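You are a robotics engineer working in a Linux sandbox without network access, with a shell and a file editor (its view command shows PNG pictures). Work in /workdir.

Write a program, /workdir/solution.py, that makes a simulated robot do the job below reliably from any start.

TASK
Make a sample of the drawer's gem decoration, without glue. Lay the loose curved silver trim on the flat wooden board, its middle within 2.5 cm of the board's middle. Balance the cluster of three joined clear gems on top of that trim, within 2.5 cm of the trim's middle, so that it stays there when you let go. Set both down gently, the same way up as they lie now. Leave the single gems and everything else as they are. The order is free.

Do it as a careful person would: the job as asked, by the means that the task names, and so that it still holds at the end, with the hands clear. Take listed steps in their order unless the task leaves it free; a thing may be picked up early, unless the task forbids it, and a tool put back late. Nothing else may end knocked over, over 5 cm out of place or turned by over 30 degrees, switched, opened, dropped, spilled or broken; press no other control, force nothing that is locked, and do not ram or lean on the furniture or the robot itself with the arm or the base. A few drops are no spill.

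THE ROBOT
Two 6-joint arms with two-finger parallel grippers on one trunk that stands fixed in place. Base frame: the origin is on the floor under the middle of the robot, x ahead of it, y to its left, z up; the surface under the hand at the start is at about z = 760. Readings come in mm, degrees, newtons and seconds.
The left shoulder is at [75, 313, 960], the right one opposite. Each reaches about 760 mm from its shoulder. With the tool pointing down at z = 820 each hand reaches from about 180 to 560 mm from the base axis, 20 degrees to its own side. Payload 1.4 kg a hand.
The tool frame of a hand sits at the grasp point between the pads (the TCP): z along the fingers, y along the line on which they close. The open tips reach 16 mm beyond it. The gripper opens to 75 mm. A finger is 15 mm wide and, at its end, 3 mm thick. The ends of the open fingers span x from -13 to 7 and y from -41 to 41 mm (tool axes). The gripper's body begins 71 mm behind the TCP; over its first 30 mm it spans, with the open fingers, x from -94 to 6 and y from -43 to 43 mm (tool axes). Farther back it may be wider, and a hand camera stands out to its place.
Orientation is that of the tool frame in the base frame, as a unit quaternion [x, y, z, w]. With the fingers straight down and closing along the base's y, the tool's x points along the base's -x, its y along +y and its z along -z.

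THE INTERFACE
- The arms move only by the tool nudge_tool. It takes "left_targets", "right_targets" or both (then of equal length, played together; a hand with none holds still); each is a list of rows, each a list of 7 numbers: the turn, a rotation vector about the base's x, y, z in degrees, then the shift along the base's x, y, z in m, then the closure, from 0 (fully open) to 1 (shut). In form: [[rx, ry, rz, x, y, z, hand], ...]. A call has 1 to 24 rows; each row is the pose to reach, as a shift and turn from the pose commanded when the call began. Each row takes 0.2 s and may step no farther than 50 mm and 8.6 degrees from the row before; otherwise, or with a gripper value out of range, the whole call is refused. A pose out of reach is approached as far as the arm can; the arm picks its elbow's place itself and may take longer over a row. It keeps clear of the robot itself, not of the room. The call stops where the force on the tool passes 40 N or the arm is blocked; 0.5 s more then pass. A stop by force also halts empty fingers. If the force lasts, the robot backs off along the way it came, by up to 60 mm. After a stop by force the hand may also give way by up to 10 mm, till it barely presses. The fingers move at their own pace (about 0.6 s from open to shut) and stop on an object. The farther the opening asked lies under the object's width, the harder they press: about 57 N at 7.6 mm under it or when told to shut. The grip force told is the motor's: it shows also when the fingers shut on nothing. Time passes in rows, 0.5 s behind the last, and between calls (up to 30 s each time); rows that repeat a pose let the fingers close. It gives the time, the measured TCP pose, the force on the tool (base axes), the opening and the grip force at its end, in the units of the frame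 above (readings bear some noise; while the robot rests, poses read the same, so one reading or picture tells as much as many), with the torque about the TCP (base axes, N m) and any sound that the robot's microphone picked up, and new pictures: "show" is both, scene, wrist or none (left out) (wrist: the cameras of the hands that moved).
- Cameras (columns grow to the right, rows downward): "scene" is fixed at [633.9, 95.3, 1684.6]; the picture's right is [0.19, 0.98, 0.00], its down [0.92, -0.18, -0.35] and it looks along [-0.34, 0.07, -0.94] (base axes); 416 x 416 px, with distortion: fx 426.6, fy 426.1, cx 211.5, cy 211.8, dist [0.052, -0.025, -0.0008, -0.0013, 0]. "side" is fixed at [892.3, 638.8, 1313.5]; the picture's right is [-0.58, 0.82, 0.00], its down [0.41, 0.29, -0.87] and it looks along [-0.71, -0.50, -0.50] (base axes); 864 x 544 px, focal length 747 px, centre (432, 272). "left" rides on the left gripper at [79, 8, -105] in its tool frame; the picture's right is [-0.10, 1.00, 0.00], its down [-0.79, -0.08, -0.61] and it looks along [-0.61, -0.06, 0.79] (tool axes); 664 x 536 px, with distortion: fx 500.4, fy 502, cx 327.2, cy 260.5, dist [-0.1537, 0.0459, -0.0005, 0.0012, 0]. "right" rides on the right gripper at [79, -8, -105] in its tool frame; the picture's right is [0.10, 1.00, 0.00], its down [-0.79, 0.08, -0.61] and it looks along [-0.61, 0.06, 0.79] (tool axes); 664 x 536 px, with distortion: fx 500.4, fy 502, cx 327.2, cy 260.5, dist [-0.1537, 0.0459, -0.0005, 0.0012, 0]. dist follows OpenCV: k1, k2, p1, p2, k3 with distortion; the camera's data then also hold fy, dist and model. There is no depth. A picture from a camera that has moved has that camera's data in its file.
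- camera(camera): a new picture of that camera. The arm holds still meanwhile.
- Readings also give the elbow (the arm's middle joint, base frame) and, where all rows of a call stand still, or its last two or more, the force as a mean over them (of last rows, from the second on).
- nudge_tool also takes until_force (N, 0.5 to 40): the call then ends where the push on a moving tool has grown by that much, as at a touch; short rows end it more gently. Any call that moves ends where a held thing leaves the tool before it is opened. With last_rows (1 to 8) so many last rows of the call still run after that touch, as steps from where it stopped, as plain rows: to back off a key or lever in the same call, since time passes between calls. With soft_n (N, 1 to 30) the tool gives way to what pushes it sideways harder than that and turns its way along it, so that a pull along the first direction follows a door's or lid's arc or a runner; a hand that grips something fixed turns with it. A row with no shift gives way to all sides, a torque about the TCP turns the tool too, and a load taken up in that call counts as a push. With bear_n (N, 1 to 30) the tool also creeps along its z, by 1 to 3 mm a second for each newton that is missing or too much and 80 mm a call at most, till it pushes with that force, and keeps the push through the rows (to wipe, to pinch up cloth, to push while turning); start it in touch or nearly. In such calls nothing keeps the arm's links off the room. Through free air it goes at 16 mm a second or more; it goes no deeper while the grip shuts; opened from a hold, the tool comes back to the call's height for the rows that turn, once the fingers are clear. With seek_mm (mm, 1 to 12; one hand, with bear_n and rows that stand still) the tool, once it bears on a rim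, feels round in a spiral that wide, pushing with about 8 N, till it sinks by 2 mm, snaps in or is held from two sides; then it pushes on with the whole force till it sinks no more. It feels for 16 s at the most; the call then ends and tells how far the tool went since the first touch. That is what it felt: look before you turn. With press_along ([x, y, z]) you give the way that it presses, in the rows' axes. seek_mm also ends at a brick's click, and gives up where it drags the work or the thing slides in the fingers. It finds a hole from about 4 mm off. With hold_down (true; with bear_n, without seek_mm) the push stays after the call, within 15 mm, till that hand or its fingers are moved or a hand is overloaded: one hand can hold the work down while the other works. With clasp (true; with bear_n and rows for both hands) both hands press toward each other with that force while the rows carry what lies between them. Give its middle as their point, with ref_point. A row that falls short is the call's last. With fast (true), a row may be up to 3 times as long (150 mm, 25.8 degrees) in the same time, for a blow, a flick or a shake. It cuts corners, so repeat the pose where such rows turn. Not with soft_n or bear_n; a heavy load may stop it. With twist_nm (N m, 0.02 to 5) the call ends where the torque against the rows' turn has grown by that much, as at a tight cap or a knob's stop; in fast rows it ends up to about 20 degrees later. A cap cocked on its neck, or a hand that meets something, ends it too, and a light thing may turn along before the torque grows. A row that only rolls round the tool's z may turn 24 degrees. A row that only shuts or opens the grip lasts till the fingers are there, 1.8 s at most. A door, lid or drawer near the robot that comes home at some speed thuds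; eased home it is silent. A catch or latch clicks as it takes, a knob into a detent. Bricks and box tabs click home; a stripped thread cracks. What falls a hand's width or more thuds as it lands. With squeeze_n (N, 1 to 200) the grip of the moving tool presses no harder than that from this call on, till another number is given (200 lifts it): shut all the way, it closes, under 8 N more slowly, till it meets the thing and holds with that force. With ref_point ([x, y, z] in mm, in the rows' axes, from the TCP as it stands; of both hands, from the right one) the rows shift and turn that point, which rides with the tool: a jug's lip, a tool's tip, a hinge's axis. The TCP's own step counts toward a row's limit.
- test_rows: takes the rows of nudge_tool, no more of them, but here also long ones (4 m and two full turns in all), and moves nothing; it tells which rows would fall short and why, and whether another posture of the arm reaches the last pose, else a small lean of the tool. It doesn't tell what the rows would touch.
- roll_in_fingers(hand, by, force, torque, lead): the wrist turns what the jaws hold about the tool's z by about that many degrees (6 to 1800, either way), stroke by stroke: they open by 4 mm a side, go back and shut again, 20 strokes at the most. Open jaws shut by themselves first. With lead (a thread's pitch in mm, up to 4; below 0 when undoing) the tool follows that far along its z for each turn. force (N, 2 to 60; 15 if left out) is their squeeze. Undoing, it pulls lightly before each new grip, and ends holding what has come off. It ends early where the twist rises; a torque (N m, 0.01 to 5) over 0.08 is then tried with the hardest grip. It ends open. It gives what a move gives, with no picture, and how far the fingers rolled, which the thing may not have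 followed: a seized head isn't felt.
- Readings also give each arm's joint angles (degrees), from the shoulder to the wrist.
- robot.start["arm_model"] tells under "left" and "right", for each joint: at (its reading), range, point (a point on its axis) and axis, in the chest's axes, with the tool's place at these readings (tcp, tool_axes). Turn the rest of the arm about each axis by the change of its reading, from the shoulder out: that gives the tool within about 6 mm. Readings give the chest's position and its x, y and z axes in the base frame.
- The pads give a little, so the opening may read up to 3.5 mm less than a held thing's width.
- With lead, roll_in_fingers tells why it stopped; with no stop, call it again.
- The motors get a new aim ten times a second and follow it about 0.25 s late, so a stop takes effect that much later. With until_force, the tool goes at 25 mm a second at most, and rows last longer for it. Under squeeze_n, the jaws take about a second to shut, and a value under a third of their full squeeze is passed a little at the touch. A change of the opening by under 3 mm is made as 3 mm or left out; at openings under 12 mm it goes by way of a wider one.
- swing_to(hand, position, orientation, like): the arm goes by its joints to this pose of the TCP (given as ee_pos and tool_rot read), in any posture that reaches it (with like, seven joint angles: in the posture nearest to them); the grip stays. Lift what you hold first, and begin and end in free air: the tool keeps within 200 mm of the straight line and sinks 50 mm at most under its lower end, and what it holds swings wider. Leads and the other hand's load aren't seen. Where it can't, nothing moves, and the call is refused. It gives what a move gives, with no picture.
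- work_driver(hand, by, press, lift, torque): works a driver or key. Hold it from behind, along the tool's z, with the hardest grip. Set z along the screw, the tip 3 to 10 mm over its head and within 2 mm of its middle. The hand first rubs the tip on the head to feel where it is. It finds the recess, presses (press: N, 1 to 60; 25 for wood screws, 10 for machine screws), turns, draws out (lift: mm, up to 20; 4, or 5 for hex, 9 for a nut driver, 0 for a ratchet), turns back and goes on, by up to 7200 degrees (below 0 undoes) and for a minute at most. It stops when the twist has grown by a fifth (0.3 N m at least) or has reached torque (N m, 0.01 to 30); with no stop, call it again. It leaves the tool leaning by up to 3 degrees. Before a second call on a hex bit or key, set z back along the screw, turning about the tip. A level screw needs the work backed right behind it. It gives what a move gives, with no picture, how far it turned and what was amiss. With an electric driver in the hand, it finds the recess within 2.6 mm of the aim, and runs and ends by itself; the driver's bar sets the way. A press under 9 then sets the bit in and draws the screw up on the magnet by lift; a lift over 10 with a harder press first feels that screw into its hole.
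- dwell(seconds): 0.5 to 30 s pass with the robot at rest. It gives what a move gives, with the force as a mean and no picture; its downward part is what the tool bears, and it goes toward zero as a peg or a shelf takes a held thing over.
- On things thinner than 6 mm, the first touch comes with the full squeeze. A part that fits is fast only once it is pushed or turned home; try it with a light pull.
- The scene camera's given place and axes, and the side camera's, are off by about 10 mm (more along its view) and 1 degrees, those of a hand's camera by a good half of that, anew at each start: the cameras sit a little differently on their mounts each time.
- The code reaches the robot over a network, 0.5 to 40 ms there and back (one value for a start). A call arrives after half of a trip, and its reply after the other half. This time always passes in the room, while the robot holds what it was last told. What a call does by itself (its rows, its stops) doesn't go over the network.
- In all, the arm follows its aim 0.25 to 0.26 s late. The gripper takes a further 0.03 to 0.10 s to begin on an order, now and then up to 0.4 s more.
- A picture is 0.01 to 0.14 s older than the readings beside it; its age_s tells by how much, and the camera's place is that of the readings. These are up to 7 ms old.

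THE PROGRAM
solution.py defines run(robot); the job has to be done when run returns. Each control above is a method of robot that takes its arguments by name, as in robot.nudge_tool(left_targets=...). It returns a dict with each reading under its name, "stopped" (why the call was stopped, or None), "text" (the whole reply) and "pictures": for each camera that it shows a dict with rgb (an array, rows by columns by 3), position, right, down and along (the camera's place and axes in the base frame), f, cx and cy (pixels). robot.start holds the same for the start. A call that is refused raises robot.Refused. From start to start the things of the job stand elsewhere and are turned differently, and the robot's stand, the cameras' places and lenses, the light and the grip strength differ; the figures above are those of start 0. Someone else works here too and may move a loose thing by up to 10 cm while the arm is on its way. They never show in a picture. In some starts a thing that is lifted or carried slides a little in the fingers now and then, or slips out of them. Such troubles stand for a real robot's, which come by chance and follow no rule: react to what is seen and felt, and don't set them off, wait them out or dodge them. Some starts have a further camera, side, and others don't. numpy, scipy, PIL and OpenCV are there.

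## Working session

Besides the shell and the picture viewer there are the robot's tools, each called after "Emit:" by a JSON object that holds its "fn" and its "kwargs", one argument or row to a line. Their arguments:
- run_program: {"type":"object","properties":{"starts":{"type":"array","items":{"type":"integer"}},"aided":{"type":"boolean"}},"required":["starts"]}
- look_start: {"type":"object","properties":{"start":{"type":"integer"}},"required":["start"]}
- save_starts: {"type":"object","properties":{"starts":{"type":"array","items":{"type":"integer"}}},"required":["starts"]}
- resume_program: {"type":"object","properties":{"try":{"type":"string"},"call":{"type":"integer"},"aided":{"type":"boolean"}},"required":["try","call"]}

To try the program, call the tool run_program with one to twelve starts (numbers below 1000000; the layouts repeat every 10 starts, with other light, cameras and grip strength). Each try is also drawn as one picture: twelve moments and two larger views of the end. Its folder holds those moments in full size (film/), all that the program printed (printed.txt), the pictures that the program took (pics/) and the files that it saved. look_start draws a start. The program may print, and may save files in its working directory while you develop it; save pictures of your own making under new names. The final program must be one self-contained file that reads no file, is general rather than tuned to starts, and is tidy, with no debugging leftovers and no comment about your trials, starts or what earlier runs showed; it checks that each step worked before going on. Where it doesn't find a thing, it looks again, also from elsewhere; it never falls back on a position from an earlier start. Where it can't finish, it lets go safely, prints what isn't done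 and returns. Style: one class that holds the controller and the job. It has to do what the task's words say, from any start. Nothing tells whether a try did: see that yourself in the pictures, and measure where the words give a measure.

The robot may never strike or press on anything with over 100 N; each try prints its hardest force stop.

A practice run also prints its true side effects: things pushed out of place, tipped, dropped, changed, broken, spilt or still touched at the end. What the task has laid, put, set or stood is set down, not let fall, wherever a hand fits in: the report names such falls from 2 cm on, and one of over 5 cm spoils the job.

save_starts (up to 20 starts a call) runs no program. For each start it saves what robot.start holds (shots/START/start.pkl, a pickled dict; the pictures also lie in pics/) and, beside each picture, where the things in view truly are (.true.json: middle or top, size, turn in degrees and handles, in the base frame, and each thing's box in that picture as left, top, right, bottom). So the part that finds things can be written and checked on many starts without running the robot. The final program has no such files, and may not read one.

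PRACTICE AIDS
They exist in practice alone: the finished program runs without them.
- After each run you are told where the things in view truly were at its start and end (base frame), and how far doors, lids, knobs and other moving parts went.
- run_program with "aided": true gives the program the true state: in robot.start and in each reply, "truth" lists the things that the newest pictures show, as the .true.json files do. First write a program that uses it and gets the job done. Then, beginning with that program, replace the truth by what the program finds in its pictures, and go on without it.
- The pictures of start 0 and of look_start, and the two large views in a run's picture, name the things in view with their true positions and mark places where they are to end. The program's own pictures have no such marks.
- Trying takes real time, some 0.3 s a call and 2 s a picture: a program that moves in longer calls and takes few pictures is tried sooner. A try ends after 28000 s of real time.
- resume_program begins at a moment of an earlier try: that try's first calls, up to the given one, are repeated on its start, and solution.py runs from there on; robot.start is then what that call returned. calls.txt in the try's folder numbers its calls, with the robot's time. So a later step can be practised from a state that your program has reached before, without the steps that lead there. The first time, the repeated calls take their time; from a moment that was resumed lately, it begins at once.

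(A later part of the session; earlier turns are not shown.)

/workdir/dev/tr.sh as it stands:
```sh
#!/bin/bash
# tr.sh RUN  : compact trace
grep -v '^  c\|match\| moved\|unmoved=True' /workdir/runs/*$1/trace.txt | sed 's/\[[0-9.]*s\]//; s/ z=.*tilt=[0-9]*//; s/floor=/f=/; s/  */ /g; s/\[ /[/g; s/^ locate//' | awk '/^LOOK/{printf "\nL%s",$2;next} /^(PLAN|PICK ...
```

Emit:
{"fn": "resume_program", "kwargs": {
  "try": "011_start47",
  "call": 83,
  "aided": true
}}

```text
start 47: the program ran to its end; ended at 219 s after 6 calls; force stops 0; side effects: none; picture: runs/012_start47/film.png
truly, at the start (base frame, mm): silver trim middle [436.0, 126.0, 772.0], turned -90.0 degrees; trial board middle [290.0, 100.0, 764.0], turned -90.0 degrees; gem cluster middle [269.0, -46.0, 763.0], turned 2.0 degrees; clear gem middle [528.0, 413.0, 767.0], turned -137.0 degrees; clear gem middle [549.0, 397.0, 767.0], turned -8.0 degrees; clear gem middle [536.0, 438.0, 767.0], turned 154.0 degrees; clear gem middle [557.0, 421.0, 767.0], turned -133.0 degrees; white dish middle [555.0, 425.0, 773.0], turned -90.0 degrees; clear gem middle [564.0, 443.0, 767.0], turned -67.0 degrees; clear gem middle [585.0, 427.0, 767.0], turned -128.0 degrees; wooden block middle [670.0, 400.0, 772.0], turned -80.0 degrees; glue gun switch middle [605.0, -302.0, 887.0], slid to 0.0 (shut 0.0, open 10.0); black gem middle [532.0, 555.0, 767.0], turned 67.0 degrees; orange gem middle [559.0, 559.0, 767.0], turned -83.0 degrees; wooden block middle [710.0, 375.0, 772.0], turned -110.0 degrees; hot glue gun middle [605.0, -328.0, 832.0], turned 90.0 degrees
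truly, at the end (base frame, mm): silver trim middle [291.0, 98.0, 781.0], turned 171.0 degrees; trial board middle [290.0, 100.0, 764.0], turned -90.0 degrees; gem cluster middle [284.0, 94.0, 796.0], turned -38.0 degrees; hot glue gun cord middle [446.0, -669.0, 771.0]; glue stick middle [605.0, -352.0, 893.0], turned -90.0 degrees; clear gem middle [528.0, 413.0, 767.0], turned -137.0 degrees; clear gem middle [549.0, 397.0, 767.0], turned -8.0 degrees; glue gun switch middle [605.0, -302.0, 887.0], slid to 0.0 (shut 0.0, open 10.0); hot glue gun middle [605.0, -328.0, 832.0], turned 90.0 degrees; glue gun trigger middle [605.0, -330.0, 808.0], slid to -0.0 (shut 0.0, open 14.0); clear gem middle [557.0, 421.0, 767.0], turned -133.0 degrees; clear gem middle [536.0, 438.0, 767.0], turned 154.0 degrees; white dish middle [555.0, 425.0, 773.0], turned -90.0 degrees; clear gem middle [564.0, 443.0, 767.0], turned -67.0 degrees; clear gem middle [585.0, 427.0, 767.0], turned -128.0 degrees
truly, parts that move: glue gun switch slides from 0 (shut) to 10 (open) mm: 0 at the start, 0 to 0 on the way, 0 at the end; glue gun trigger slides from 0 (shut) to 14 (open) mm: -0 at the start, -0 to -0 on the way, -0 at the end
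start [287.7, 82.5, 809.7] [-0.8, 1.0, 7.9] 35.5 [([292.0, 99.0, 781.0], 0), ([286.0, 95.0, 796.0], 0)]
ease6 [287.7, 82.5, 810.1] [0.4, -0.4, 4.9] 35.5 
ease11.5 [287.5, 82.7, 810.4] [-0.1, 0.4, 1.7] 35.5 [([292.0, 99.0, 781.0], 0), ([286.0, 95.0, 796.0], 0)]
open44 [287.6, 82.7, 810.6] [0.3, 0.9, 0.1] 44.5 [([291.0, 98.0, 781.0], 0), ([284.0, 94.0, 796.0], 0)]
open75 [287.5, 82.6, 810.5] [0.2, -1.0, 0.5] 75.0 [([291.0, 98.0, 781.0], 0), ([284.0, 94.0, 796.0], 0)]
up [285.1, 85.8, 844.1] [1.3, -1.0, -1.8] 75.0 [([291.0, 98.0, 781.0], 0), ([284.0, 94.0, 796.0], 0)]
```

```bash
cd /workdir; dev/tr.sh 011_start26 300 | sed -n '9,42p'; for n in 33 36; do grep -B7 '!! put' runs/011_start$n/trace.txt | cut -c1-170; done
```

```text
L6 | board True pose=[383.5 121. -74.8] f=760.0 err=[1.5 -1. 0.2]  | board True pose=[383.1 121.7 -74.9] f=760.0 err=[1.1 -0.3 0.1]  | board True pose=[383.6 121.3 -74.9] f=760.0 err=[1.6 -0.7 0.1]  | board True pose=[383.7 122. -74.4] f=760.0 err=[1.7 0. 0.6]  | board True pose=[383.7 121.7 -74.4] 
CALIBRATED [0. 0.1 0.4 -0.1 -0.7 -1.7 0. 0. -0. 0.5 0.9 0. -0.2 -1.2 0. 4.5 0. -3.3 0.5 0.1 -0.3 -5. -2.6 5.7] 
PLAN trim right grasp=[0. 0. 0.] lean=20.0 spot=None 
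L7 | trim True pose=[522.6 -56.2 -0.6] f=760.0 err=[2.6 -0.2 -0.6] REL=[-1.1 -1.6 -1.2] 
L8 | learn trim unmoved=False  | trim True pose=[496.6 -101.6 179. ] f=760.0 err=[-72.6 11.4 178. ] REL=[-76.6 11.7 177.4] 
PICKED False w=66.1 
PLAN trim right grasp=[0. 0. 180.] lean=15.0 spot=None 
L9 | trim True pose=[571.1 -112.5 181. ] f=760.0 err=[2. 0.5 -180. ] REL=[-1. -1.5 179.4] 
PICKED False w=74.9 
PLAN trim right grasp=[18. 1.1 187.1] lean=20.0 spot=None 
L10 | trim True pose=[570.3 -112.8 181.5] f=760.0 err=[1.2 0.2 -179.5] REL=[-1.7 -1.6 179.9] 
L11 | trim True pose=[570.3 -111.5 181.4] f=760.0 err=[1.2 1.5 -179.6] REL=[-2.1 -0.8 179.7] 
PICKED True w=26.2 
L12 | inhand grasp=[18. 1.1 187.1] truth=(array([375.8, 121.7, 104. ]), 797.0, 2) stance=[377.4 106. 793.6 98.2 20.6 0. ]  | board True pose=[382.1 122.2 -74.1] f=760.0 err=[0.1 0.2 0.9] 
 touched goal=[377.5 104.1 774.6 458. 20. 0. ] off=[0.8 1.7 0.5 -360.1 0.6 -0.3] 
PUT 
L13 | board True pose=[381.9 122.4 -74.1] f=760.0 err=[-0.1 0.4 0.9]  | trim True pose=[374.9 124. -75.1] f=769.0 err=[0.1 1.3 -179.1] REL=[1. -0.4 -180. ] 
PLAN cluster right grasp=[-3. -1.7 300. ] lean=0.0 spot=None 
L14 | cluster True pose=[422.2 -102.5 4.5] f=760.0 err=[1. 0.4 -0.5] REL=[-2.6 -0.4 -1.4] 
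L15 | cluster True pose=[421.7 -100.9 5.6] f=760.0 err=[0.5 2. 0.6] REL=[-3. 1.1 -0.4] 
 touched goal=[418.9 -102.9 762. 305.6 0. 0. ] off=[0.4 0.4 -1.2 -359.7 0.2 -0.1] 
PICKED True w=35.7 
L16 | inhand grasp=[-2.5 -1.8 300. ] truth=(array([409.1, 23.1, 1. ]), 809.0, 0) stance=[405.6 25.1 807. -57.5 -0. -0.9] 
L17 | inhand grasp=[-2.5 -1.8 300. ] truth=(array([377.9, 123.1, 358. ]), 812.0, 1) stance=[372.9 124.2 810. -60.2 -0.4 0.2]  | trim True pose=[374.5 124.2 -75. ] f=769.0 err=[-0.3 1.5 -179. ] REL=[1.1 -0.2 -180. ] 
 touched goal=[373. 122.7 793.7 300. 0. 0. ] off=[0.8 2.1 -0.1 -359.8 -0.2 0. ] 
PUT 
L18 | board True pose=[381.7 122.7 -74. ] f=760.0 err=[-0.3 0.7 1. ]  | trim True pose=[374.5 124.1 -75. ] f=769.0 err=[0.7 1.4 -179. ] REL=[0.6 -1.2 -180. ]  | on trim False  | cluster False pose=[376.3 126.6 -359.8] f=793.0 err=[-0.7 3.5 1.2] REL=[-0.3 2.9 0.2] 
L19 | board True pose=[381.7 122.7 -74. ] f=760.0 err=[-0.3 0.7 1. ]  | trim True pose=[374.4 124. -75. ] f=769.0 err=[0.6 1.3 -179. ] REL=[0.6 -1.1 -180. ]  | on trim False  | cluster False pose=[376.3 126.6 -359.8] f=793.0 err=[-0.7 3.5 1.2] REL=[-0.4 2.9 0.2] 
L20 | board True pose=[381.7 122.6 -74. ] f=760.0 err=[-0.3 0.6 1. ]  | trim True pose=[374.6 123.8 -75. ] f=769.0 err=[0.8 1.1 -179. ] REL=[0.4 -1.2 -180. ]  | on trim False  | cluster False pose=[376.3 126.6 -359.8] f=793.0 err=[-0.7 3.5 1.2] REL=[-0.4 3. 0.2] 
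L21 | board True pose=[381.8 122.5 -74.1] f=760.0 err=[-0.2 0.5 0.9]  | trim True pose=[374.5 123.8 -75. ] f=769.0 err=[0.7 1.1 -179. ] REL=[0.4 -1.1 -180. ]  | on trim False  | cluster False pose=[376.3 126.6 -359.8] f=793.0 err=[-0.7 3.5 1.2] REL=[-0.4 3.1 0.2] 
L22 | cluster False pose=[376.3 126.6 -359.8] f=None 
L23 | cluster False pose=[376.3 126.6 -359.8] f=None 
L24 | cluster False pose=[376.3 126.6 -359.8] f=None 
L25 | cluster False pose=[376.3 126.6 -359.8] f=None 
  c40 t=141.2 l rows=1 d=[0. 0. 0.] st=[375.5 277.7 795.3  88.   15.4  -0.2] w=27.1 g=26.9 F=[0.2, -0.3, -0.2] q3=119.9 
LOOK 9 
 inhand grasp=[0. 0. 0.] truth=(array([380. , 274.5,  86. ]), 797.0, 3) stance=[375.5 277.7 795.3  88.   15.4  -0.2] 
     match board fine fl=760 -> [371.6 272.3  87.7] q=0.42 share=0.36
     match board any fl=760 -> [279.8 321.4  96. ] q=0.85 share=0.47
     match board fine fl=760 -> [282.4 315.6  97. ] q=0.39 share=0.44
 locate board False pose=[369.8 276.4  87.7] floor=760.0 err=[-5.2  1.4  0.7] z=764.0 tilt=0 
  !! put RuntimeError('the board is not where it was seen')
  c38 t=134.8 r rows=1 d=[0. 0. 0.] st=[392.8 123.5 795.1 105.5  20.   -0.2] w=27.4 g=26.6 F=[-4.3, -5.1, -0.4] q3=43.7 
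LOOK 9 
 inhand grasp=[0. 0. 0.] truth=(array([392.8, 120.7, 104. ]), 798.0, 0) stance=[392.8 123.5 795.1 105.5  20.   -0.2] 
     match board fine fl=760 -> [381.6 125.1 -74.5] q=0.56 share=0.31
     match board any fl=760 -> [254.6 136.7 150. ] q=0.80 share=0.48
     match board fine fl=760 -> [258.1 134.7 151. ] q=0.29 share=0.46
 locate board False pose=[384.6 121.7 -74.5] floor=760.0 err=[ 2.6 -0.3  0.5] z=764.0 tilt=0 
  !! put RuntimeError('the board is not where it was seen')
```

```bash
cd /workdir && wc -l dev/sol.py && sed -n 1,330p dev/sol.py
```

```text
965 dev/sol.py
"""Lay the silver trim on the wooden board and balance the gem cluster on top of it.

Units are mm and degrees. A pose is (x, y, yaw) on the table. A stance is the true
(x, y, z, heading, lean, roll) of the point where the fingers pinch. The hand cameras find the
things, and the same looks tell a Kalman filter how far each hand is from where its motors read.
"""
from functools import cache
from types import SimpleNamespace

import cv2
import numpy as np
from scipy.spatial.transform import Rotation

TABLE = 760.0
BOARD_HALF = np.array([100.0, 55.0])
TRIM_HALF = np.array([65.0, 13.4])
TRIM_RADIUS = 144.5
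TRIM_MIDDLE = np.array([0.0, 7.0])      # middle of its outline, from the middle of its arc
HOLE_PITCH = 10.77
GEM_CENTRES = 11.9 * np.exp(1j * np.radians([90, 210, 330]))
GEM_RADIUS = 10.0

JOINTS = [0, 1, 3, 4, 5, 6]
DOWN = np.diag([-1.0, 1.0, -1.0])
OPEN = 75.0
PINCH = np.array([1.0, 0.0, 14.0])
TIP_MARKS = np.array([[6.7, -39.15, 13.5], [6.7, 39.15, 13.5]])
FINGER_PARTS = (
    [[7.5, 0, 14.5], [7.5, 4, 14.5], [-4, 0, 16], [-4, 4, 16], [8, 11, -12], [8, 0, -12], [-30, 0, -12], [-30, 8, -12]],
    [[8, 11, -12], [8, 0, -12], [-30, 0, -12], [-30, 8, -12], [9, 3, -50], [9, 30, -50], [-62, 3, -48], [-62, 26, -48],
     [9, 30, -66], [-80, 3, -60]],
)
HAND_CORNERS = np.array([[-94, -45, -71], [-94, 45, -71], [100, -30, -105], [100, 30, -105]])
LINK_WEIGHTS = np.triu(np.tile([0.0, 14, 10, 4, 4, 10], (6, 1)))
FREE_X = 612.0                          # the drawer and the glue gun stand beyond this
TRAVEL_Z = 830.0

# Errors of an arm: joint offsets, joint sag, base tilt, base shift, camera turn, camera shift, joint play.
ERROR_MEAN = np.r_[0, .13, .44, .64, 0, 0, 0, .04, -.02, .56, .87, 0, 0, -1.1, 0, 5, 0, -2.7, 0, 0, 0, -1, 0, 3, [0] * 6]
ERROR_SPREAD = np.r_[.3, .15, .3, 2, 1.8, 2.4, .01, .02, .04, .15, .2, .3, .25, .2, .3, 8, 3.5, 1.5, .4, .4, .5, 4, 4, 4,
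                     .13, .06, .05, .07, .05, .06]


def turn(vector):
    vector = np.asarray(vector, float)
    return Rotation.from_rotvec(vector.reshape(-1, 3), degrees=True).as_matrix().reshape(vector.shape + (3,))


def apply(matrix, vector):
    return np.einsum("...ij,...j->...i", matrix, vector)


def back(matrix):
    return np.swapaxes(matrix, -1, -2)


def wrap(angle, period=360):
    return (angle + period / 2) % period - period / 2


def stack(*columns):
    return np.stack(np.broadcast_arrays(*columns), -1)


def place(pose, points):
    """Points given in the frame of a pose, in the frame that the pose itself is given in."""
    pose, points = np.asarray(pose, float), np.asarray(points, float)
    cos, sin = np.cos(np.radians(pose[..., 2])), np.sin(np.radians(pose[..., 2]))
    x, y = points[..., 0], points[..., 1]
    return stack(pose[..., 0] + cos * x - sin * y, pose[..., 1] + sin * x + cos * y)


def lifted(points, third):
    return stack(points[..., 0], points[..., 1], third)


def compose(pose, inner):
    return lifted(place(pose, inner), np.asarray(pose)[..., 2] + np.asarray(inner)[..., 2])


def invert(pose):
    return lifted(place((0, 0, -pose[2]), -pose[:2]), -pose[2])


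def raised(stance, by):
    return stance + [0, 0, by, 0, 0, 0]


def tool_pose(stances):
    angles = (stances[..., 3:] * [1, -1, 1]).reshape(-1, 3)
    rot = Rotation.from_euler("ZYX", angles, degrees=True).as_matrix().reshape(stances.shape[:-1] + (3, 3)) @ DOWN
    return stances[..., :3] - rot @ PINCH, rot


def picture_axes(picture):
    return Rotation.from_matrix(np.array([picture["right"], picture["down"], picture["along"]]).T).as_matrix()


def forward(arm, angles):
    """Place and axes of the tool, and a point and the axis of each joint."""
    steps = turn((angles - arm.at)[..., None] * arm.axes)
    rot, shift, points, axes = np.broadcast_to(np.eye(3), angles.shape[:-1] + (3, 3)), 0.0, [], []
    for joint in range(6):
        points.append(rot @ arm.points[joint] + shift)
        axes.append(rot @ arm.axes[joint])
        rot = rot @ steps[..., joint, :, :]
        shift = points[-1] - rot @ arm.points[joint]
    return rot @ arm.tcp + shift, rot @ arm.tool, np.stack(points, -2), np.stack(axes, -2)


def inverse(arm, pos, rot, angles=None):
    """Joint angles for tool poses, and by how much they miss them."""
    if angles is None:
        ahead = pos - arm.points[0]
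        angles = stack(np.degrees(np.arctan2(ahead[..., 1], ahead[..., 0])) * arm.axes[0, 2], 30, 85, 55, 90, 0)
    for _ in range(16):
        got_pos, got_rot, points, axes = forward(arm, angles)
        miss = np.concatenate([pos - got_pos, 100 * np.cross(back(got_rot), back(rot)).sum(-2)], -1)
        effect = np.concatenate([np.cross(axes, got_pos[..., None, :] - points), 200 * axes], -1)
        step = np.degrees(np.linalg.solve(effect @ back(effect) + 30 * np.eye(6), effect @ miss[..., None])[..., 0])
        step /= np.maximum(1, abs(step).max(-1, keepdims=True) / 25)
        angles = np.clip(angles + step, arm.limits[0] + 4, arm.limits[1] - 4)
    return angles, np.linalg.norm(miss, axis=-1) + np.linalg.norm(got_rot - rot, axis=(-1, -2))


def true_tool(arm, errors, angles, pos, rot):
    """Where the tool truly is when it reads these angles and this pose."""
    read_pos, read_rot, points, axes = forward(arm, angles)
    centres = (points + np.concatenate([points[..., 1:, :], read_pos[..., None, :]], -2)) / 2
    levers = centres[..., None, :, :] - points[..., :, None, :]
    moments = np.einsum("...jmk,jm,...jk->...j", np.cross(levers, [0, 0, -1e-3]), LINK_WEIGHTS, axes)
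    bent_pos, bent_rot, _, _ = forward(arm, angles + errors[..., :6] + errors[..., 6:12] * moments + errors[..., 24:])
    tilt = turn(errors[..., 12:15])
    pos = apply(tilt, pos + bent_pos - read_pos - arm.points[0]) + arm.points[0] + errors[..., 15:18]
    return pos, tilt @ bent_rot @ back(read_rot) @ rot


def mount(arm, errors):
    return arm.camera_pos + errors[..., 21:24], turn(errors[..., 18:21]) @ arm.camera_rot


def true_camera(view, errors):
    pos, rot = true_tool(view.arm, errors, *view.reading)
    camera_pos, camera_rot = mount(view.arm, errors)
    return pos + apply(rot, camera_pos), rot @ camera_rot


def to_pixels(view, rays):
    x, y = np.clip(np.moveaxis(rays[..., :2] / np.maximum(rays[..., 2:], 1), -1, 0), -1.2, 1.2)
    k1, k2, p1, p2, k3 = view.dist
    rr = x * x + y * y
    gain = 1 + rr * (k1 + rr * (k2 + rr * k3))
    bent = stack(x * gain + 2 * p1 * x * y + p2 * (rr + 2 * x * x), y * gain + p1 * (rr + 2 * y * y) + 2 * p2 * x * y)
    return bent * view.focal + view.centre


def rectify(view, pose, z, points):
    """Colours of a grid of points on a level plane, and where the hand leaves them in sight."""
    pixels = to_pixels(view, ((lifted(place(pose, points), z) - view.pos) @ view.rot).astype(np.float32)).astype(np.float32)
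    return [cv2.remap(image, pixels, None, cv2.INTER_LINEAR).astype(np.float32) for image in (view.rgb, view.clear)]


def grid(cells, size):
    return size * stack(*np.meshgrid(*(np.arange(-n, n + 1) for n in cells)))


def blur(image, sigma):
    return cv2.GaussianBlur(image, (0, 0), sigma)


def soft(depth, width=1.0):
    return 0.5 + 0.5 * np.tanh(depth / width)


def ridge(offset):
    return np.exp(-0.5 * (offset / 1.3) ** 2)


def contrast(plus, minus):
    return plus - minus * plus.sum() / minus.sum()


def board_depth(points):
    return (BOARD_HALF - abs(points)).min(-1)


def trim_depth(points):
    return (TRIM_HALF - abs(points - points[..., :1] ** 2 / (2 * TRIM_RADIUS) * [0, 1])).min(-1)


def on_arc(along):
    return np.array([along, along ** 2 / (2 * TRIM_RADIUS), np.degrees(along / TRIM_RADIUS)])


def nearest_gem(points):
    spokes = (points @ [1, 1j])[..., None] - GEM_CENTRES
    return np.take_along_axis(spokes, abs(spokes).argmin(-1)[..., None], -1)[..., 0]


def cluster_depth(points):
    return GEM_RADIUS - abs(nearest_gem(points))


def wood_features(rgb, clear, size):
    """Whether each place is yellower than the table, which holds in an overexposed picture too."""
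    green, yellow = rgb[..., 1], rgb[..., 1] - rgb[..., 2]
    bright = (clear > 0) & (green >= 0.6 * np.percentile(green[clear > 0], 90))
    return [2 * soft(yellow - np.clip(np.percentile(yellow[bright], 30), -10, 18) - 20, 10)]


def texture_features(rgb, clear, size):
    """How busy each place is, which way its edges run, and whether it is lighter than its surround."""
    grey = np.log(rgb.mean(2) + 20)
    dy, dx = np.gradient(blur(grey, 0.6 / size), size)
    xx, xy, yy = (blur(product, 0.8 / size) for product in (dx * dx, dx * dy, dy * dy))
    scale = xx + yy + max(6 * float(np.percentile((xx + yy)[clear > 0], 30)), 1.5e-4)
    box = (2 * round(8 / size) + 1,) * 2
    light = grey - cv2.blur(grey * clear, box) / (cv2.blur(clear, box) + 1e-6)
    return [(xx + yy) / scale, (xx - yy) / scale, 2 * xy / scale, light / np.hypot(light, 0.1)]


def board_pattern(points, spin):
    depth = board_depth(points)
    return [contrast(soft(depth, 3) * soft(25 - depth, 3), soft(-depth, 3) * soft(depth + 20, 3))]


def trim_pattern(points, spin):
    """Two rails and two end bars with a row of pointed holes between them."""
    depth, along = trim_depth(points), points[..., 0]
    across, phase = points[..., 1] - along ** 2 / (2 * TRIM_RADIUS), along % HOLE_PITCH - HOLE_PITCH / 2
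    beyond = abs(along) - TRIM_HALF[0]
    holes = soft(3 * (1 - (across / 10.8) ** 2) - abs(phase), 0.7) * soft(depth)
    rails = ridge(abs(across) - TRIM_HALF[1]) * soft(depth + 4) * np.exp(2j * np.arctan(along / TRIM_RADIUS))
    bars = soft(11 - abs(across)) * (0.5 * soft(1 - beyond) + ridge(beyond + 0.5) - 0.7 * soft(5 - abs(beyond - 7)))
    slants = 0.7j * np.sin(2 * np.pi * phase / HOLE_PITCH) * np.tanh(across / 3) * soft(depth - 2)
    edges = (bars + slants - rails) * spin
    busy = contrast(soft(depth + 0.7), soft(depth + 12) * soft(-3 - depth))
    return [0.5 * busy, edges.real, edges.imag, 0.3 * contrast(soft(depth), holes)]


def cluster_pattern(points, spin):
    """Three faceted discs with light rims."""
    spoke = nearest_gem(points)
    depth = GEM_RADIUS - abs(spoke)
    edges = ridge(depth + 0.6) * np.exp(2j * np.angle(spoke)) * spin
    busy = contrast(soft(depth + 1), soft(depth + 10) * soft(-3.5 - depth))
    return [0.6 * busy, edges.real, edges.imag, 0.4 * contrast(soft(depth + 3) * soft(1 - depth, 0.6), soft(depth - 1.3, 0.6))]


# face: height of what is seen; coarse and fine: mm a cell and degrees a step; grasps: poses of the hand
# on the thing; grip: height of the fingertips; span: its width in the fingers; seat: its place on its base.
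THINGS = {
    "board": SimpleNamespace(
        state=slice(60, 63), thick=9, face=9, half=BOARD_HALF, period=180, depth=board_depth, bases=[],
        features=wood_features, pattern=board_pattern, coarse=(5, 6), fine=(2, 1), slack=(6, 6), sure=0.6),
    "trim": SimpleNamespace(
        state=slice(63, 66), thick=24, face=23, half=TRIM_HALF + [0, 14], period=360, depth=trim_depth, bases=["board"],
        features=texture_features, pattern=trim_pattern, coarse=(2.6, 8), fine=(0.6, 1), slack=(14, 5), sure=0.5,
        grasps=np.array([on_arc(x) + [0, 0, flip] for x in (-52, -36, -18, 0, 18, 36, 52) for flip in (0, 180)]),
        leans={0: 0, 5: 0, 10: 0.1, 15: 0.3, 20: 0.8, 25: 1.6, 30: 2.7, 35: 7, 40: 14},
        grip=8, span=27, opening=66, squeeze=25, seat=(0, -6), tolerance=18),
    "cluster": SimpleNamespace(
        state=slice(66, 69), thick=6, face=2.5, half=np.array([21, 21]), period=120, depth=cluster_depth,
        bases=["board", "trim"], features=texture_features, pattern=cluster_pattern, coarse=(2, 15), fine=(0.5, 2),
        slack=(5, 5), sure=0.46,
        grasps=np.array([compose((0, 0, yaw), (0, 3.5, flip)) for yaw in (0, 120, 240) for flip in (0, 180)]),
        leans={0: 0, 5: 4}, grip=0, span=36, opening=56, squeeze=20, seat=(0, 1), tolerance=22),
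}


@cache
def template(name, size, yaw, any_yaw):
    thing = THINGS[name]
    half = np.full(2, np.hypot(*thing.half)) if any_yaw else thing.half * [1, 1.1]
    points = place((0, 0, -yaw), grid(np.round((half + 14) / size).astype(int), size))
    layers = np.dstack(thing.pattern(points, np.exp(2j * np.radians(yaw)))).astype(np.float32)
    layers /= (layers ** 2).sum()
    weights = ((layers ** 2).sum(2) * (thing.depth(points) > -3)).astype(np.float32)
    return layers, weights / weights.sum()


def match(view, name, pose, floor, slack, any_yaw=False):
    """The best fit of a thing near a pose: its quality, the share in sight and its gain over no fit."""
    thing = THINGS[name]
    size, step = thing.coarse if any_yaw else thing.fine
    shifts = np.round(np.divide(slack, size)).astype(int)
    cells = shifts + np.array(template(name, size, 0, any_yaw)[1].shape[::-1]) // 2
    finer = 2 if any_yaw else 1
    rgb, clear = rectify(view, pose, floor + thing.face, grid(cells * finer, size / finer))
    best = SimpleNamespace(pose=pose, floor=floor, quality=0.0, share=0.0, gain=-1.0)
    if clear.sum() < 100:
        return best
    features = (np.dstack(thing.features(rgb, clear, size / finer)) * clear[..., None]).astype(np.float32)
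    if any_yaw:
        features, clear = blur(features, 0.8)[::2, ::2].copy(), clear[::2, ::2].copy()
    for yaw in range(0, thing.period, step) if any_yaw else range(-8, 9, step):
        layers, weights = template(name, size, yaw, any_yaw)
        score, share = cv2.matchTemplate(features, layers, cv2.TM_CCORR), cv2.matchTemplate(clear, weights, cv2.TM_CCORR)
        _, gain, _, cell = cv2.minMaxLoc(score - 0.33 * share)
        if gain > best.gain:
            share = max(share[cell[::-1]], 0.1)
            best = SimpleNamespace(pose=compose(pose, np.r_[(cell - shifts) * size, yaw]), floor=floor,
                                   quality=score[cell[::-1]] / share, share=share, gain=gain)
    return best


def covered_place(view, pose, floor):
    """How far along the trim something on top hides its pattern; None if it shows all along."""
    size, window = 0.6, 36
    points = grid((108, 50), size)
    rgb, clear = rectify(view, pose, floor + THINGS["trim"].face, points)
    if not clear[(trim_depth(points) > 0) & (abs(points[..., 0]) < 50)].all():
        return None
    seen, expected = np.array(texture_features(rgb, clear, size)[1:3]), np.array(trim_pattern(points, 1)[1:3])
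    shown, along = (np.convolve(values, np.ones(window) / window, "valid")
                    for values in ((seen * expected).sum((0, 1)) / (expected ** 2).sum((0, 1)), points[0, :, 0]))
    beside = np.minimum(np.maximum.accumulate(shown), np.maximum.accumulate(shown[::-1])[::-1])
    hidden = (beside - shown > 0.3) & (shown < 0.4 * beside)
    return along[hidden].mean() if hidden.any() else None


def board_marks(view, pose):
    """Two marks on each board edge in sight: where on the board, facing which way, and where seen."""
    marks = []
    for quarter in range(4):
        across, along = np.roll(BOARD_HALF, quarter)
        side = (0, 0, 90 * quarter)
        points = stack(across + np.arange(-9, 9, 0.2), along * np.linspace(-0.9, 0.9, 125)[:, None])
        rgb, clear = rectify(view, compose(pose, side), TABLE + THINGS["board"].face, points)
        shown = clear.reshape(25, -1).all(1)
```

```bash
cd /workdir && sed -n 330,700p dev/sol.py
```

```text
        shown = clear.reshape(25, -1).all(1)
        if shown.sum() < 8:
            continue
        rgb, points = (values.reshape(25, 5, *values.shape[1:]).mean(1)[shown] for values in (rgb, points))
        change, points = np.linalg.norm(rgb[:, 6:] - rgb[:, :-6], axis=-1), points[:, 3:-3]
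        peaks = (change >= np.roll(change, -1, 1)) & (change >= 0.4 * change.max(1, keepdims=True))
        first = peaks.argmax(1)[:, None]
        weights = np.maximum(change - 0.7 * np.take_along_axis(change, first, 1), 0) + 1e-9
        weights *= abs(np.arange(change.shape[1]) - first) < 6
        x, y = ((weights[..., None] * points).sum(1) / weights.sum(1, keepdims=True)).T
        a, b = np.triu_indices(len(x), 4)
        misses = abs(x[a, None] + ((x[b] - x[a]) / (y[b] - y[a]))[:, None] * (y - y[a, None]) - x)
        straight = misses[np.minimum(misses, 0.6).sum(1).argmin()] < 0.6
        if straight.sum() >= max(8, 0.6 * len(x)):
            line = np.polyfit(y[straight], x[straight], 1)
            marks += [[place(side, (across, end)), place(side, (1, 0)), place(compose(pose, side), (np.polyval(line, end), end))]
                      for end in y[straight][[0, -1]]]
    return marks


def pose_marks(name, pose):
    """Marks that fix a thing's place and turn, but say nothing of its size."""
    end = 0.4 * THINGS[name].half[0]
    return [[point, normal, place(pose, point)] for point, normal in (((0, 0), (1, 0)), ((-end, 0), (0, 1)), ((end, 0), (0, 1)))]


def fingertip_pixels(pictures):
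    """The tips of the open fingers, which stay dark while the background changes."""
    grey = np.max([blur(rgb.mean(2), 0.8) for rgb in pictures], 0)
    tips = []
    for left in (125, 395):
        window = cv2.resize(grey[140:290, left:left + 140], None, fx=4, fy=4, interpolation=cv2.INTER_CUBIC)
        dark = window < (np.percentile(window[440:], 10) + np.median(window[:160])) / 2
        labels = cv2.connectedComponents(dark.astype(np.uint8))[1]
        rows, columns = np.nonzero(labels == np.bincount(labels[-1][dark[-1]], minlength=1).argmax())
        tips.append([left + (columns[rows < rows.min() + 10].mean() - 1.5) / 4, 139.5 + rows.min() / 4])
    return np.array(tips)


class GemSample:
    """The controller of both arms, and the job."""

    def __init__(self, robot):
        self.robot = robot
        self.reply = robot.start
        self.arms = [self.make_arm("left", 1, slice(0, 30)), self.make_arm("right", -1, slice(30, 60))]
        self.arm = None
        self.held = None
        self.floors = {}
        self.unsure = set()
        self.state = np.r_[ERROR_MEAN, ERROR_MEAN, np.zeros(9)]
        self.covariance = np.diag(np.r_[ERROR_SPREAD, ERROR_SPREAD, np.ones(9)] ** 2)

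    def make_arm(self, side, sign, state):
        model, picture = self.reply["arm_model"][side], self.reply["pictures"][side]
        chest, origin = np.array(self.reply["chest axes"]).T, np.array(self.reply["chest position"])
        axes = np.array(model["axis"])[JOINTS] @ chest.T
        angles, pos, rot = self.reading(side)
        return SimpleNamespace(
            side=side, state=state, at=np.array(model["at"])[JOINTS], limits=np.array(model["range"])[JOINTS].T,
            points=np.array(model["point"])[JOINTS] @ chest.T + origin, axes=axes / np.linalg.norm(axes, axis=1)[:, None],
            tcp=chest @ model["tcp"] + origin, tool=Rotation.from_matrix(chest @ np.array(model["tool_axes"]).T).as_matrix(),
            camera_pos=rot.T @ (picture["position"] - pos), camera_rot=rot.T @ picture_axes(picture),
            ready=np.array([280, 130 * sign, 965, 0, 0, 0.0]), park=np.array([230, 420 * sign, 965, 0, 0, 0.0]),
            opening=OPEN, pictures=[picture["rgb"]], calibrated=False, parked=False)

    # What is believed.

    def reading(self, side):
        return (np.array(self.reply[side + "_joint angles"])[JOINTS], np.array(self.reply[side + "_ee_pos"]),
                Rotation.from_quat(self.reply[side + "_tool_rot"]).as_matrix())

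    def width(self):
        return self.reply[self.arm.side + "_width"]

    def stance(self):
        pos, rot = true_tool(self.arm, self.state[self.arm.state], *self.reading(self.arm.side))
        return np.r_[pos + rot @ PINCH, Rotation.from_matrix(rot @ DOWN).as_euler("ZYX", degrees=True) * [1, -1, 1]]

    def pose(self, name):
        return self.state[THINGS[name].state].copy()

    def top(self, name):
        return self.floors[name] + THINGS[name].thick

    def depth(self, name, points):
        """How far points lie inside a thing's outline; below zero outside."""
        return THINGS[name].depth(place(invert(self.pose(name)), points))

    def lies_on(self, name, base):
        return base in self.floors and self.floors.get(name) == self.top(base)

    def floor_under(self, name, pose):
        return max([TABLE] + [self.top(base) for base in THINGS[name].bases
                              if base in self.floors and self.depth(base, pose) > 0])

    def believe(self, name, pose, floor):
        """Start afresh with a thing, which has been moved or seen for the first time."""
        span = THINGS[name].state
        self.state[span], self.floors[name] = pose, floor
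        self.covariance[span, :] = self.covariance[:, span] = 0
        self.covariance[span, span] = np.diag([50.0, 50, 20]) ** 2

    def lost(self, name):
        self.unsure.add(name)
        return RuntimeError(f"the {name} is not where it was seen")

    def fuse(self, residuals):
        """An iterated Kalman step on residuals of unit noise; it tells whether they were plausible."""
        state = self.state
        for _ in range(3):
            values = residuals(np.vstack([state, state + 1e-3 * np.eye(len(state))])).reshape(len(state) + 1, -1)
            slope = (values[1:] - values[0]).T / 1e-3
            spread = slope @ self.covariance @ slope.T + np.eye(len(slope))
            surprise = slope @ (state - self.state) - values[0]
            gain = np.linalg.solve(spread, slope @ self.covariance).T
            state = self.state + gain @ surprise
        plausible = surprise @ np.linalg.solve(spread, surprise) < 20 + 3 * len(slope)
        if plausible:
            self.state, self.covariance = state, self.covariance - gain @ spread @ gain.T
        return plausible

    def loosen(self, travel):
        """The play in the joints is forgotten as they move."""
        play = np.arange(len(self.state))[self.arm.state][24:]
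        kept = np.ones(len(self.state))
        kept[play] = np.exp(-travel / 20)
        self.state, self.covariance = self.state * kept, self.covariance * np.outer(kept, kept)
        self.covariance[play, play] += (1 - kept[play] ** 2) * ERROR_SPREAD[24:] ** 2

    # Moving.

    def readings_for(self, arm, stances):
        """The tool poses that the arm has to read in these stances, with its joint angles and their miss."""
        pos, rot = tool_pose(stances)
        angles, _ = inverse(arm, pos, rot)
        got_pos, got_rot = true_tool(arm, self.state[arm.state], angles, pos, rot)
        pos, rot = 2 * pos - got_pos, rot @ back(got_rot) @ rot
        return pos, rot, *inverse(arm, pos, rot, angles)

    def send(self, rows, hold=1, show=False, **options):
        side = self.arm.side
        rows = [[*map(float, row), 1 - self.arm.opening / OPEN] for row in [*rows] + [rows[-1]] * hold]
        before = self.reading(side)[0]
        self.reply = self.robot.nudge_tool(**{side + "_targets": rows}, show="wrist" if show else "none", **options)
        self.loosen(np.linalg.norm(self.reading(side)[0] - before))
        if self.reply["stopped"]:
            raise RuntimeError(self.reply["stopped"])

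    def path(self, start, goal, shares):
        """Stances between two others, on an arc about the arm's base."""
        base = self.arm.points[0, :2]
        spokes = (np.array([start[:2], goal[:2]]) - base) @ [1, 1j]
        bearings = np.angle(spokes, deg=True)
        ends = stack(abs(spokes), bearings, *np.array([start[2:], goal[2:]]).T)
        ends[:, 3] = wrap(ends[:, 3] - bearings)
        radius, bearing, z, twist, lean, roll = (ends[0] + shares[:, None] * (ends[1] - ends[0])).T
        return stack(*place(stack(*base, bearing), stack(radius, 0)).T, z, bearing + twist, lean, roll)

    def glide(self, goal):
        """One eased move from the present stance; brisk ones leave the arm swinging."""
        while True:
            start = self.stance()
            pos, _, angles, _ = self.readings_for(self.arm, self.path(start, goal, np.linspace(0, 1, 9)))
            pace = 14 if self.held else 22
            count = 8 * max(np.linalg.norm(np.diff(pos, axis=0), axis=1).max() / pace,
                            (abs(np.diff(angles, axis=0)) @ [1, 0, 0, 0, 1, 1]).max() / 5,
                            abs(angles[-1] - angles[0]).max() / 32)
            count = int(np.ceil(count)) + 2
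            calls = -(-count // 23)
            shares = np.linspace(0, 1, -(-count // calls) + 1)
            pos, rot, _, _ = self.readings_for(self.arm, self.path(start, goal, shares ** 2 * (3 - 2 * shares) / calls))
            self.send(np.c_[Rotation.from_matrix(rot[1:] @ rot[0].T).as_rotvec(degrees=True), (pos[1:] - pos[0]) / 1000])
            if calls == 1:
                return

    def move(self, goal, within=(25, 25)):
        """Glide, and correct until the hand is that near (sideways, in height) to the stance."""
        for _ in range(5):
            self.glide(goal)
            off = self.stance() - goal
            if np.hypot(*off[:2]) < within[0] and abs(off[2]) < within[1]:
                return
        if np.hypot(*off[:2]) > within[0] + 4 or abs(off[2]) > within[1] + 10:
            raise RuntimeError("the hand does not get to where it is sent")

    def rise(self, z):
        for _ in range(4):
            now = self.stance()
            if now[2] > z - 4:
                return
            self.glide(raised(now, z - now[2]))

    def touch_down(self, goal):
        """Sink in short steps till the hand no longer follows them, then ease off."""
        self.move(raised(goal, 7), (2, 4))
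        heights = [self.stance()[2]]
        while len(heights) < 24:
            if heights[-1] > goal[2] + 3.5:
                self.glide(raised(goal, heights[-1] - goal[2] - 2.5))
            else:
                self.send([[0, 0, 0, 0, 0, -0.0025]])
            heights.append(self.stance()[2])
            if heights[-1] < goal[2] - 8:
                raise RuntimeError("there is nothing to touch where it was seen")
            stalls = 3 if heights[-1] < goal[2] + 2 else 6
            if len(heights) > stalls and np.ptp(heights[-stalls - 1:]) < 0.4 * stalls:
                self.send([[0, 0, 0, 0, 0, 0.0025 * stalls - 0.004]])
                return
        raise RuntimeError("the hand does not come to rest")

    def set_fingers(self, opening, **options):
        self.arm.opening = min(opening, OPEN)
        self.send(np.zeros((1, 6)), hold=5, **options)

    def use(self, arm):
        """Put the other arm out of the way and bring this one over the table."""
        if arm is self.arm:
            return
        for other in self.arms:
            if other is not arm and not other.parked:
                self.arm = other
                self.rise(TRAVEL_Z)
                self.move(other.park)
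                other.parked = True
        self.arm, arm.parked = arm, False
        self.move(arm.ready)

    # Seeing.

    def look(self):
        """A picture from the hand, once it has come to rest."""
        self.send(np.zeros((1, 6)), hold=3, show=True)
        arm, picture = self.arm, self.reply["pictures"][self.arm.side]
        view = SimpleNamespace(
            arm=arm, rgb=picture["rgb"].astype(np.float32), reading=self.reading(arm.side),
            focal=np.array([picture["f"], picture.get("fy", picture["f"])], np.float32),
            centre=np.array([picture["cx"], picture["cy"]], np.float32), dist=np.float32(picture.get("dist", [0] * 5)))
        if not arm.calibrated:
            arm.pictures.append(picture["rgb"])
            if len(arm.pictures) == 2:
                self.learn_mount(view, noise=4)
        view.clear = np.ones(view.rgb.shape[:2], np.uint8)
        view.clear[420:] = 0
        camera_pos, camera_rot = mount(arm, self.state[arm.state])
        for part in FINGER_PARTS:
            for side in (-1, 1):
                self.hide(view, (np.add(part, [0, self.width() / 2, 0]) * [1, side, 1] - camera_pos) @ camera_rot)
        view.clear = cv2.erode(view.clear, np.ones((9, 9)), borderValue=0)
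        view.pos, view.rot = true_camera(view, self.state[arm.state])
        return view

    @staticmethod
    def hide(view, rays):
        cv2.fillConvexPoly(view.clear, cv2.convexHull(to_pixels(view, rays).astype(np.int32)), 0)

    def learn_mount(self, view, noise):
        tips = fingertip_pixels(view.arm.pictures)

        def residuals(states):
            pos, rot = mount(view.arm, states[:, view.arm.state])
            return (to_pixels(view, (TIP_MARKS - pos[:, None]) @ rot) - tips) / noise

        self.fuse(residuals)

    def learn_from(self, view, name, fit):
        """Refine the arm's errors and the thing's pose; it tells whether the thing lay as believed."""
        thing = THINGS[name]
        z = fit.floor + thing.face
        noise = np.linalg.norm(lifted(fit.pose, z) - view.pos) / 1200
        marks = board_marks(view, fit.pose) if name == "board" else []
        if len(marks) < 4:
            marks, noise = pose_marks(name, fit.pose), (4 if name == "board" else 0.4 + 2 * noise) / fit.share
        noise *= 1 if view.arm.calibrated else 8
        points, normals, seen = np.swapaxes(np.array(marks, float), 0, 1)
        rays = (lifted(seen, z) - view.pos) @ view.rot

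        def residuals(states):
            pos, rot = true_camera(view, states[:, view.arm.state])
            ways, poses = rays @ back(rot), states[:, None, thing.state]
            hits = pos[:, None, :2] + ways[..., :2] * (z - pos[:, None, 2:]) / ways[..., 2:]
            return ((hits - place(poses, points)) * place(poses * [0, 0, 1], normals)).sum(-1) / noise

        unmoved = self.floors.get(name) == fit.floor and self.fuse(residuals)
        if not unmoved:
            self.believe(name, fit.pose, fit.floor)
            if fit.share > 0.97 or len(marks) > 3:
                self.fuse(residuals)
        view.pos, view.rot = true_camera(view, self.state[view.arm.state])
        return unmoved

    def locate(self, view, name, share=0.5):
        """Look for a thing where it is believed to lie and round about; it tells whether it was seen."""
        thing, fits = THINGS[name], []
        if name == "cluster" and self.lies_on(name, "trim") and self.locate_on_trim(view):
            return True
        if name in self.floors:
            around, floor, slack = self.pose(name) * [1, 1, 0], self.floors[name], (130, 130)
            fits.append(match(view, name, self.pose(name), floor, (5, 5)))
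            fits[0].gain *= 1.02 + 0.6 * (1 - fits[0].share)
        else:
            around, floor, slack = np.array([410.0, 30, 0]), TABLE, (220, 320)
        rough = match(view, name, around, floor, slack, any_yaw=True).pose
        for level in {TABLE, *(self.top(base) for base in thing.bases if base in self.floors)}:
            farther = (view.pos[2] - level - thing.face) / (view.pos[2] - floor - thing.face)
            pose = lifted(view.pos[:2] + (rough[:2] - view.pos[:2]) * farther, rough[2])
            if self.floor_under(name, pose) == level:
                fits.append(match(view, name, pose, level, thing.slack))
        fits = [fit for fit in fits if fit.quality > thing.sure and fit.share > share]
        if not fits:
            return False
        fit = max(fits, key=lambda fit: fit.gain)
        fit.pose = lifted(fit.pose, self.pose(name)[2] + wrap(fit.pose[2] - self.pose(name)[2], thing.period))
        self.learn_from(view, name, fit)
        return True

    def locate_on_trim(self, view):
        """The clear cluster hardly stands out against the trim, but it hides a stretch of the trim's pattern."""
        along = covered_place(view, self.pose("trim"), self.floors["trim"])
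        if along is not None:
            rough = lifted(place(self.pose("trim"), on_arc(along)), self.pose("cluster")[2])
            self.believe("cluster", match(view, "cluster", rough, self.top("trim"), (5, 5)).pose, self.top("trim"))
        return along is not None

    def viewpoint(self, arm, name, distance, heading=None, lean=-10):
        """The stance nearest to these wishes that shows the thing between the fingers, and its cost."""
        target = lifted(self.pose(name), self.top(name))
        if heading is None:
            heading = self.bearing(arm, target)
        turns, leans, stretch = (a.ravel() for a in np.meshgrid(np.arange(-75, 76, 15), np.arange(-20, 26, 5), [1, 1.3, 1.6]))
        stances = stack(*target, heading + turns, leans, 0)
        sight = arm.camera_pos - PINCH + distance * stretch[:, None] * (arm.camera_rot @ [0, -0.13, 1])
        stances[:, :3] -= apply(tool_pose(stances)[1], sight)
        costs = self.strain(arm, stances) + (turns / 20) ** 2 + ((leans - lean) / 15) ** 2 + 12 * (stretch - 1)
        costs[stances[:, 2] < TRAVEL_Z] = np.inf
        if np.isinf(costs.min()):
            return arm.ready, np.inf
        return stances[costs.argmin()], costs.min()

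    @staticmethod
    def bearing(arm, point):
        return np.angle((point[:2] - arm.points[0, :2]) @ [1, 1j], deg=True)

    def survey(self):
        """Look over the table from one place after another, till all three things have been seen."""
        for lean, heading in ((0, 0), (18, 0), (5, 30), (5, -30)):
            for y in (-130, 130, 10, 260, -20, -240):
                if len(self.floors) == len(THINGS):
                    return
                self.use(self.arms[int(y < 0)])
                self.move(np.array([280 + 2 * lean, y, 965, heading, lean, 0.0]))
                view = self.look()
                for name in THINGS:
                    if name not in self.floors:
                        self.locate(view, name, share=0.95 if name == "cluster" else 0.8)
        if len(self.floors) < len(THINGS):
            raise LookupError("not found: " + ", ".join(name for name in THINGS if name not in self.floors))

    def inspect(self, name):
        """Look at a thing anew, from other sides and at last all over the table if it is not there."""
        arm = min(self.arms, key=lambda arm: self.viewpoint(arm, name, 260)[1] + 4 * (arm is not self.arm))
        self.use(arm)
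        for distance, swing in ((260, 0), (330, 40), (330, -40), (400, 0)):
            self.move(self.viewpoint(arm, name, distance, self.bearing(arm, self.pose(name)) + swing)[0])
            view = self.look()
            for base in THINGS[name].bases:
                self.locate(view, base, share=0.7)
            if self.locate(view, name, share=0.9):
                return
        del self.floors[name]
        self.survey()
```

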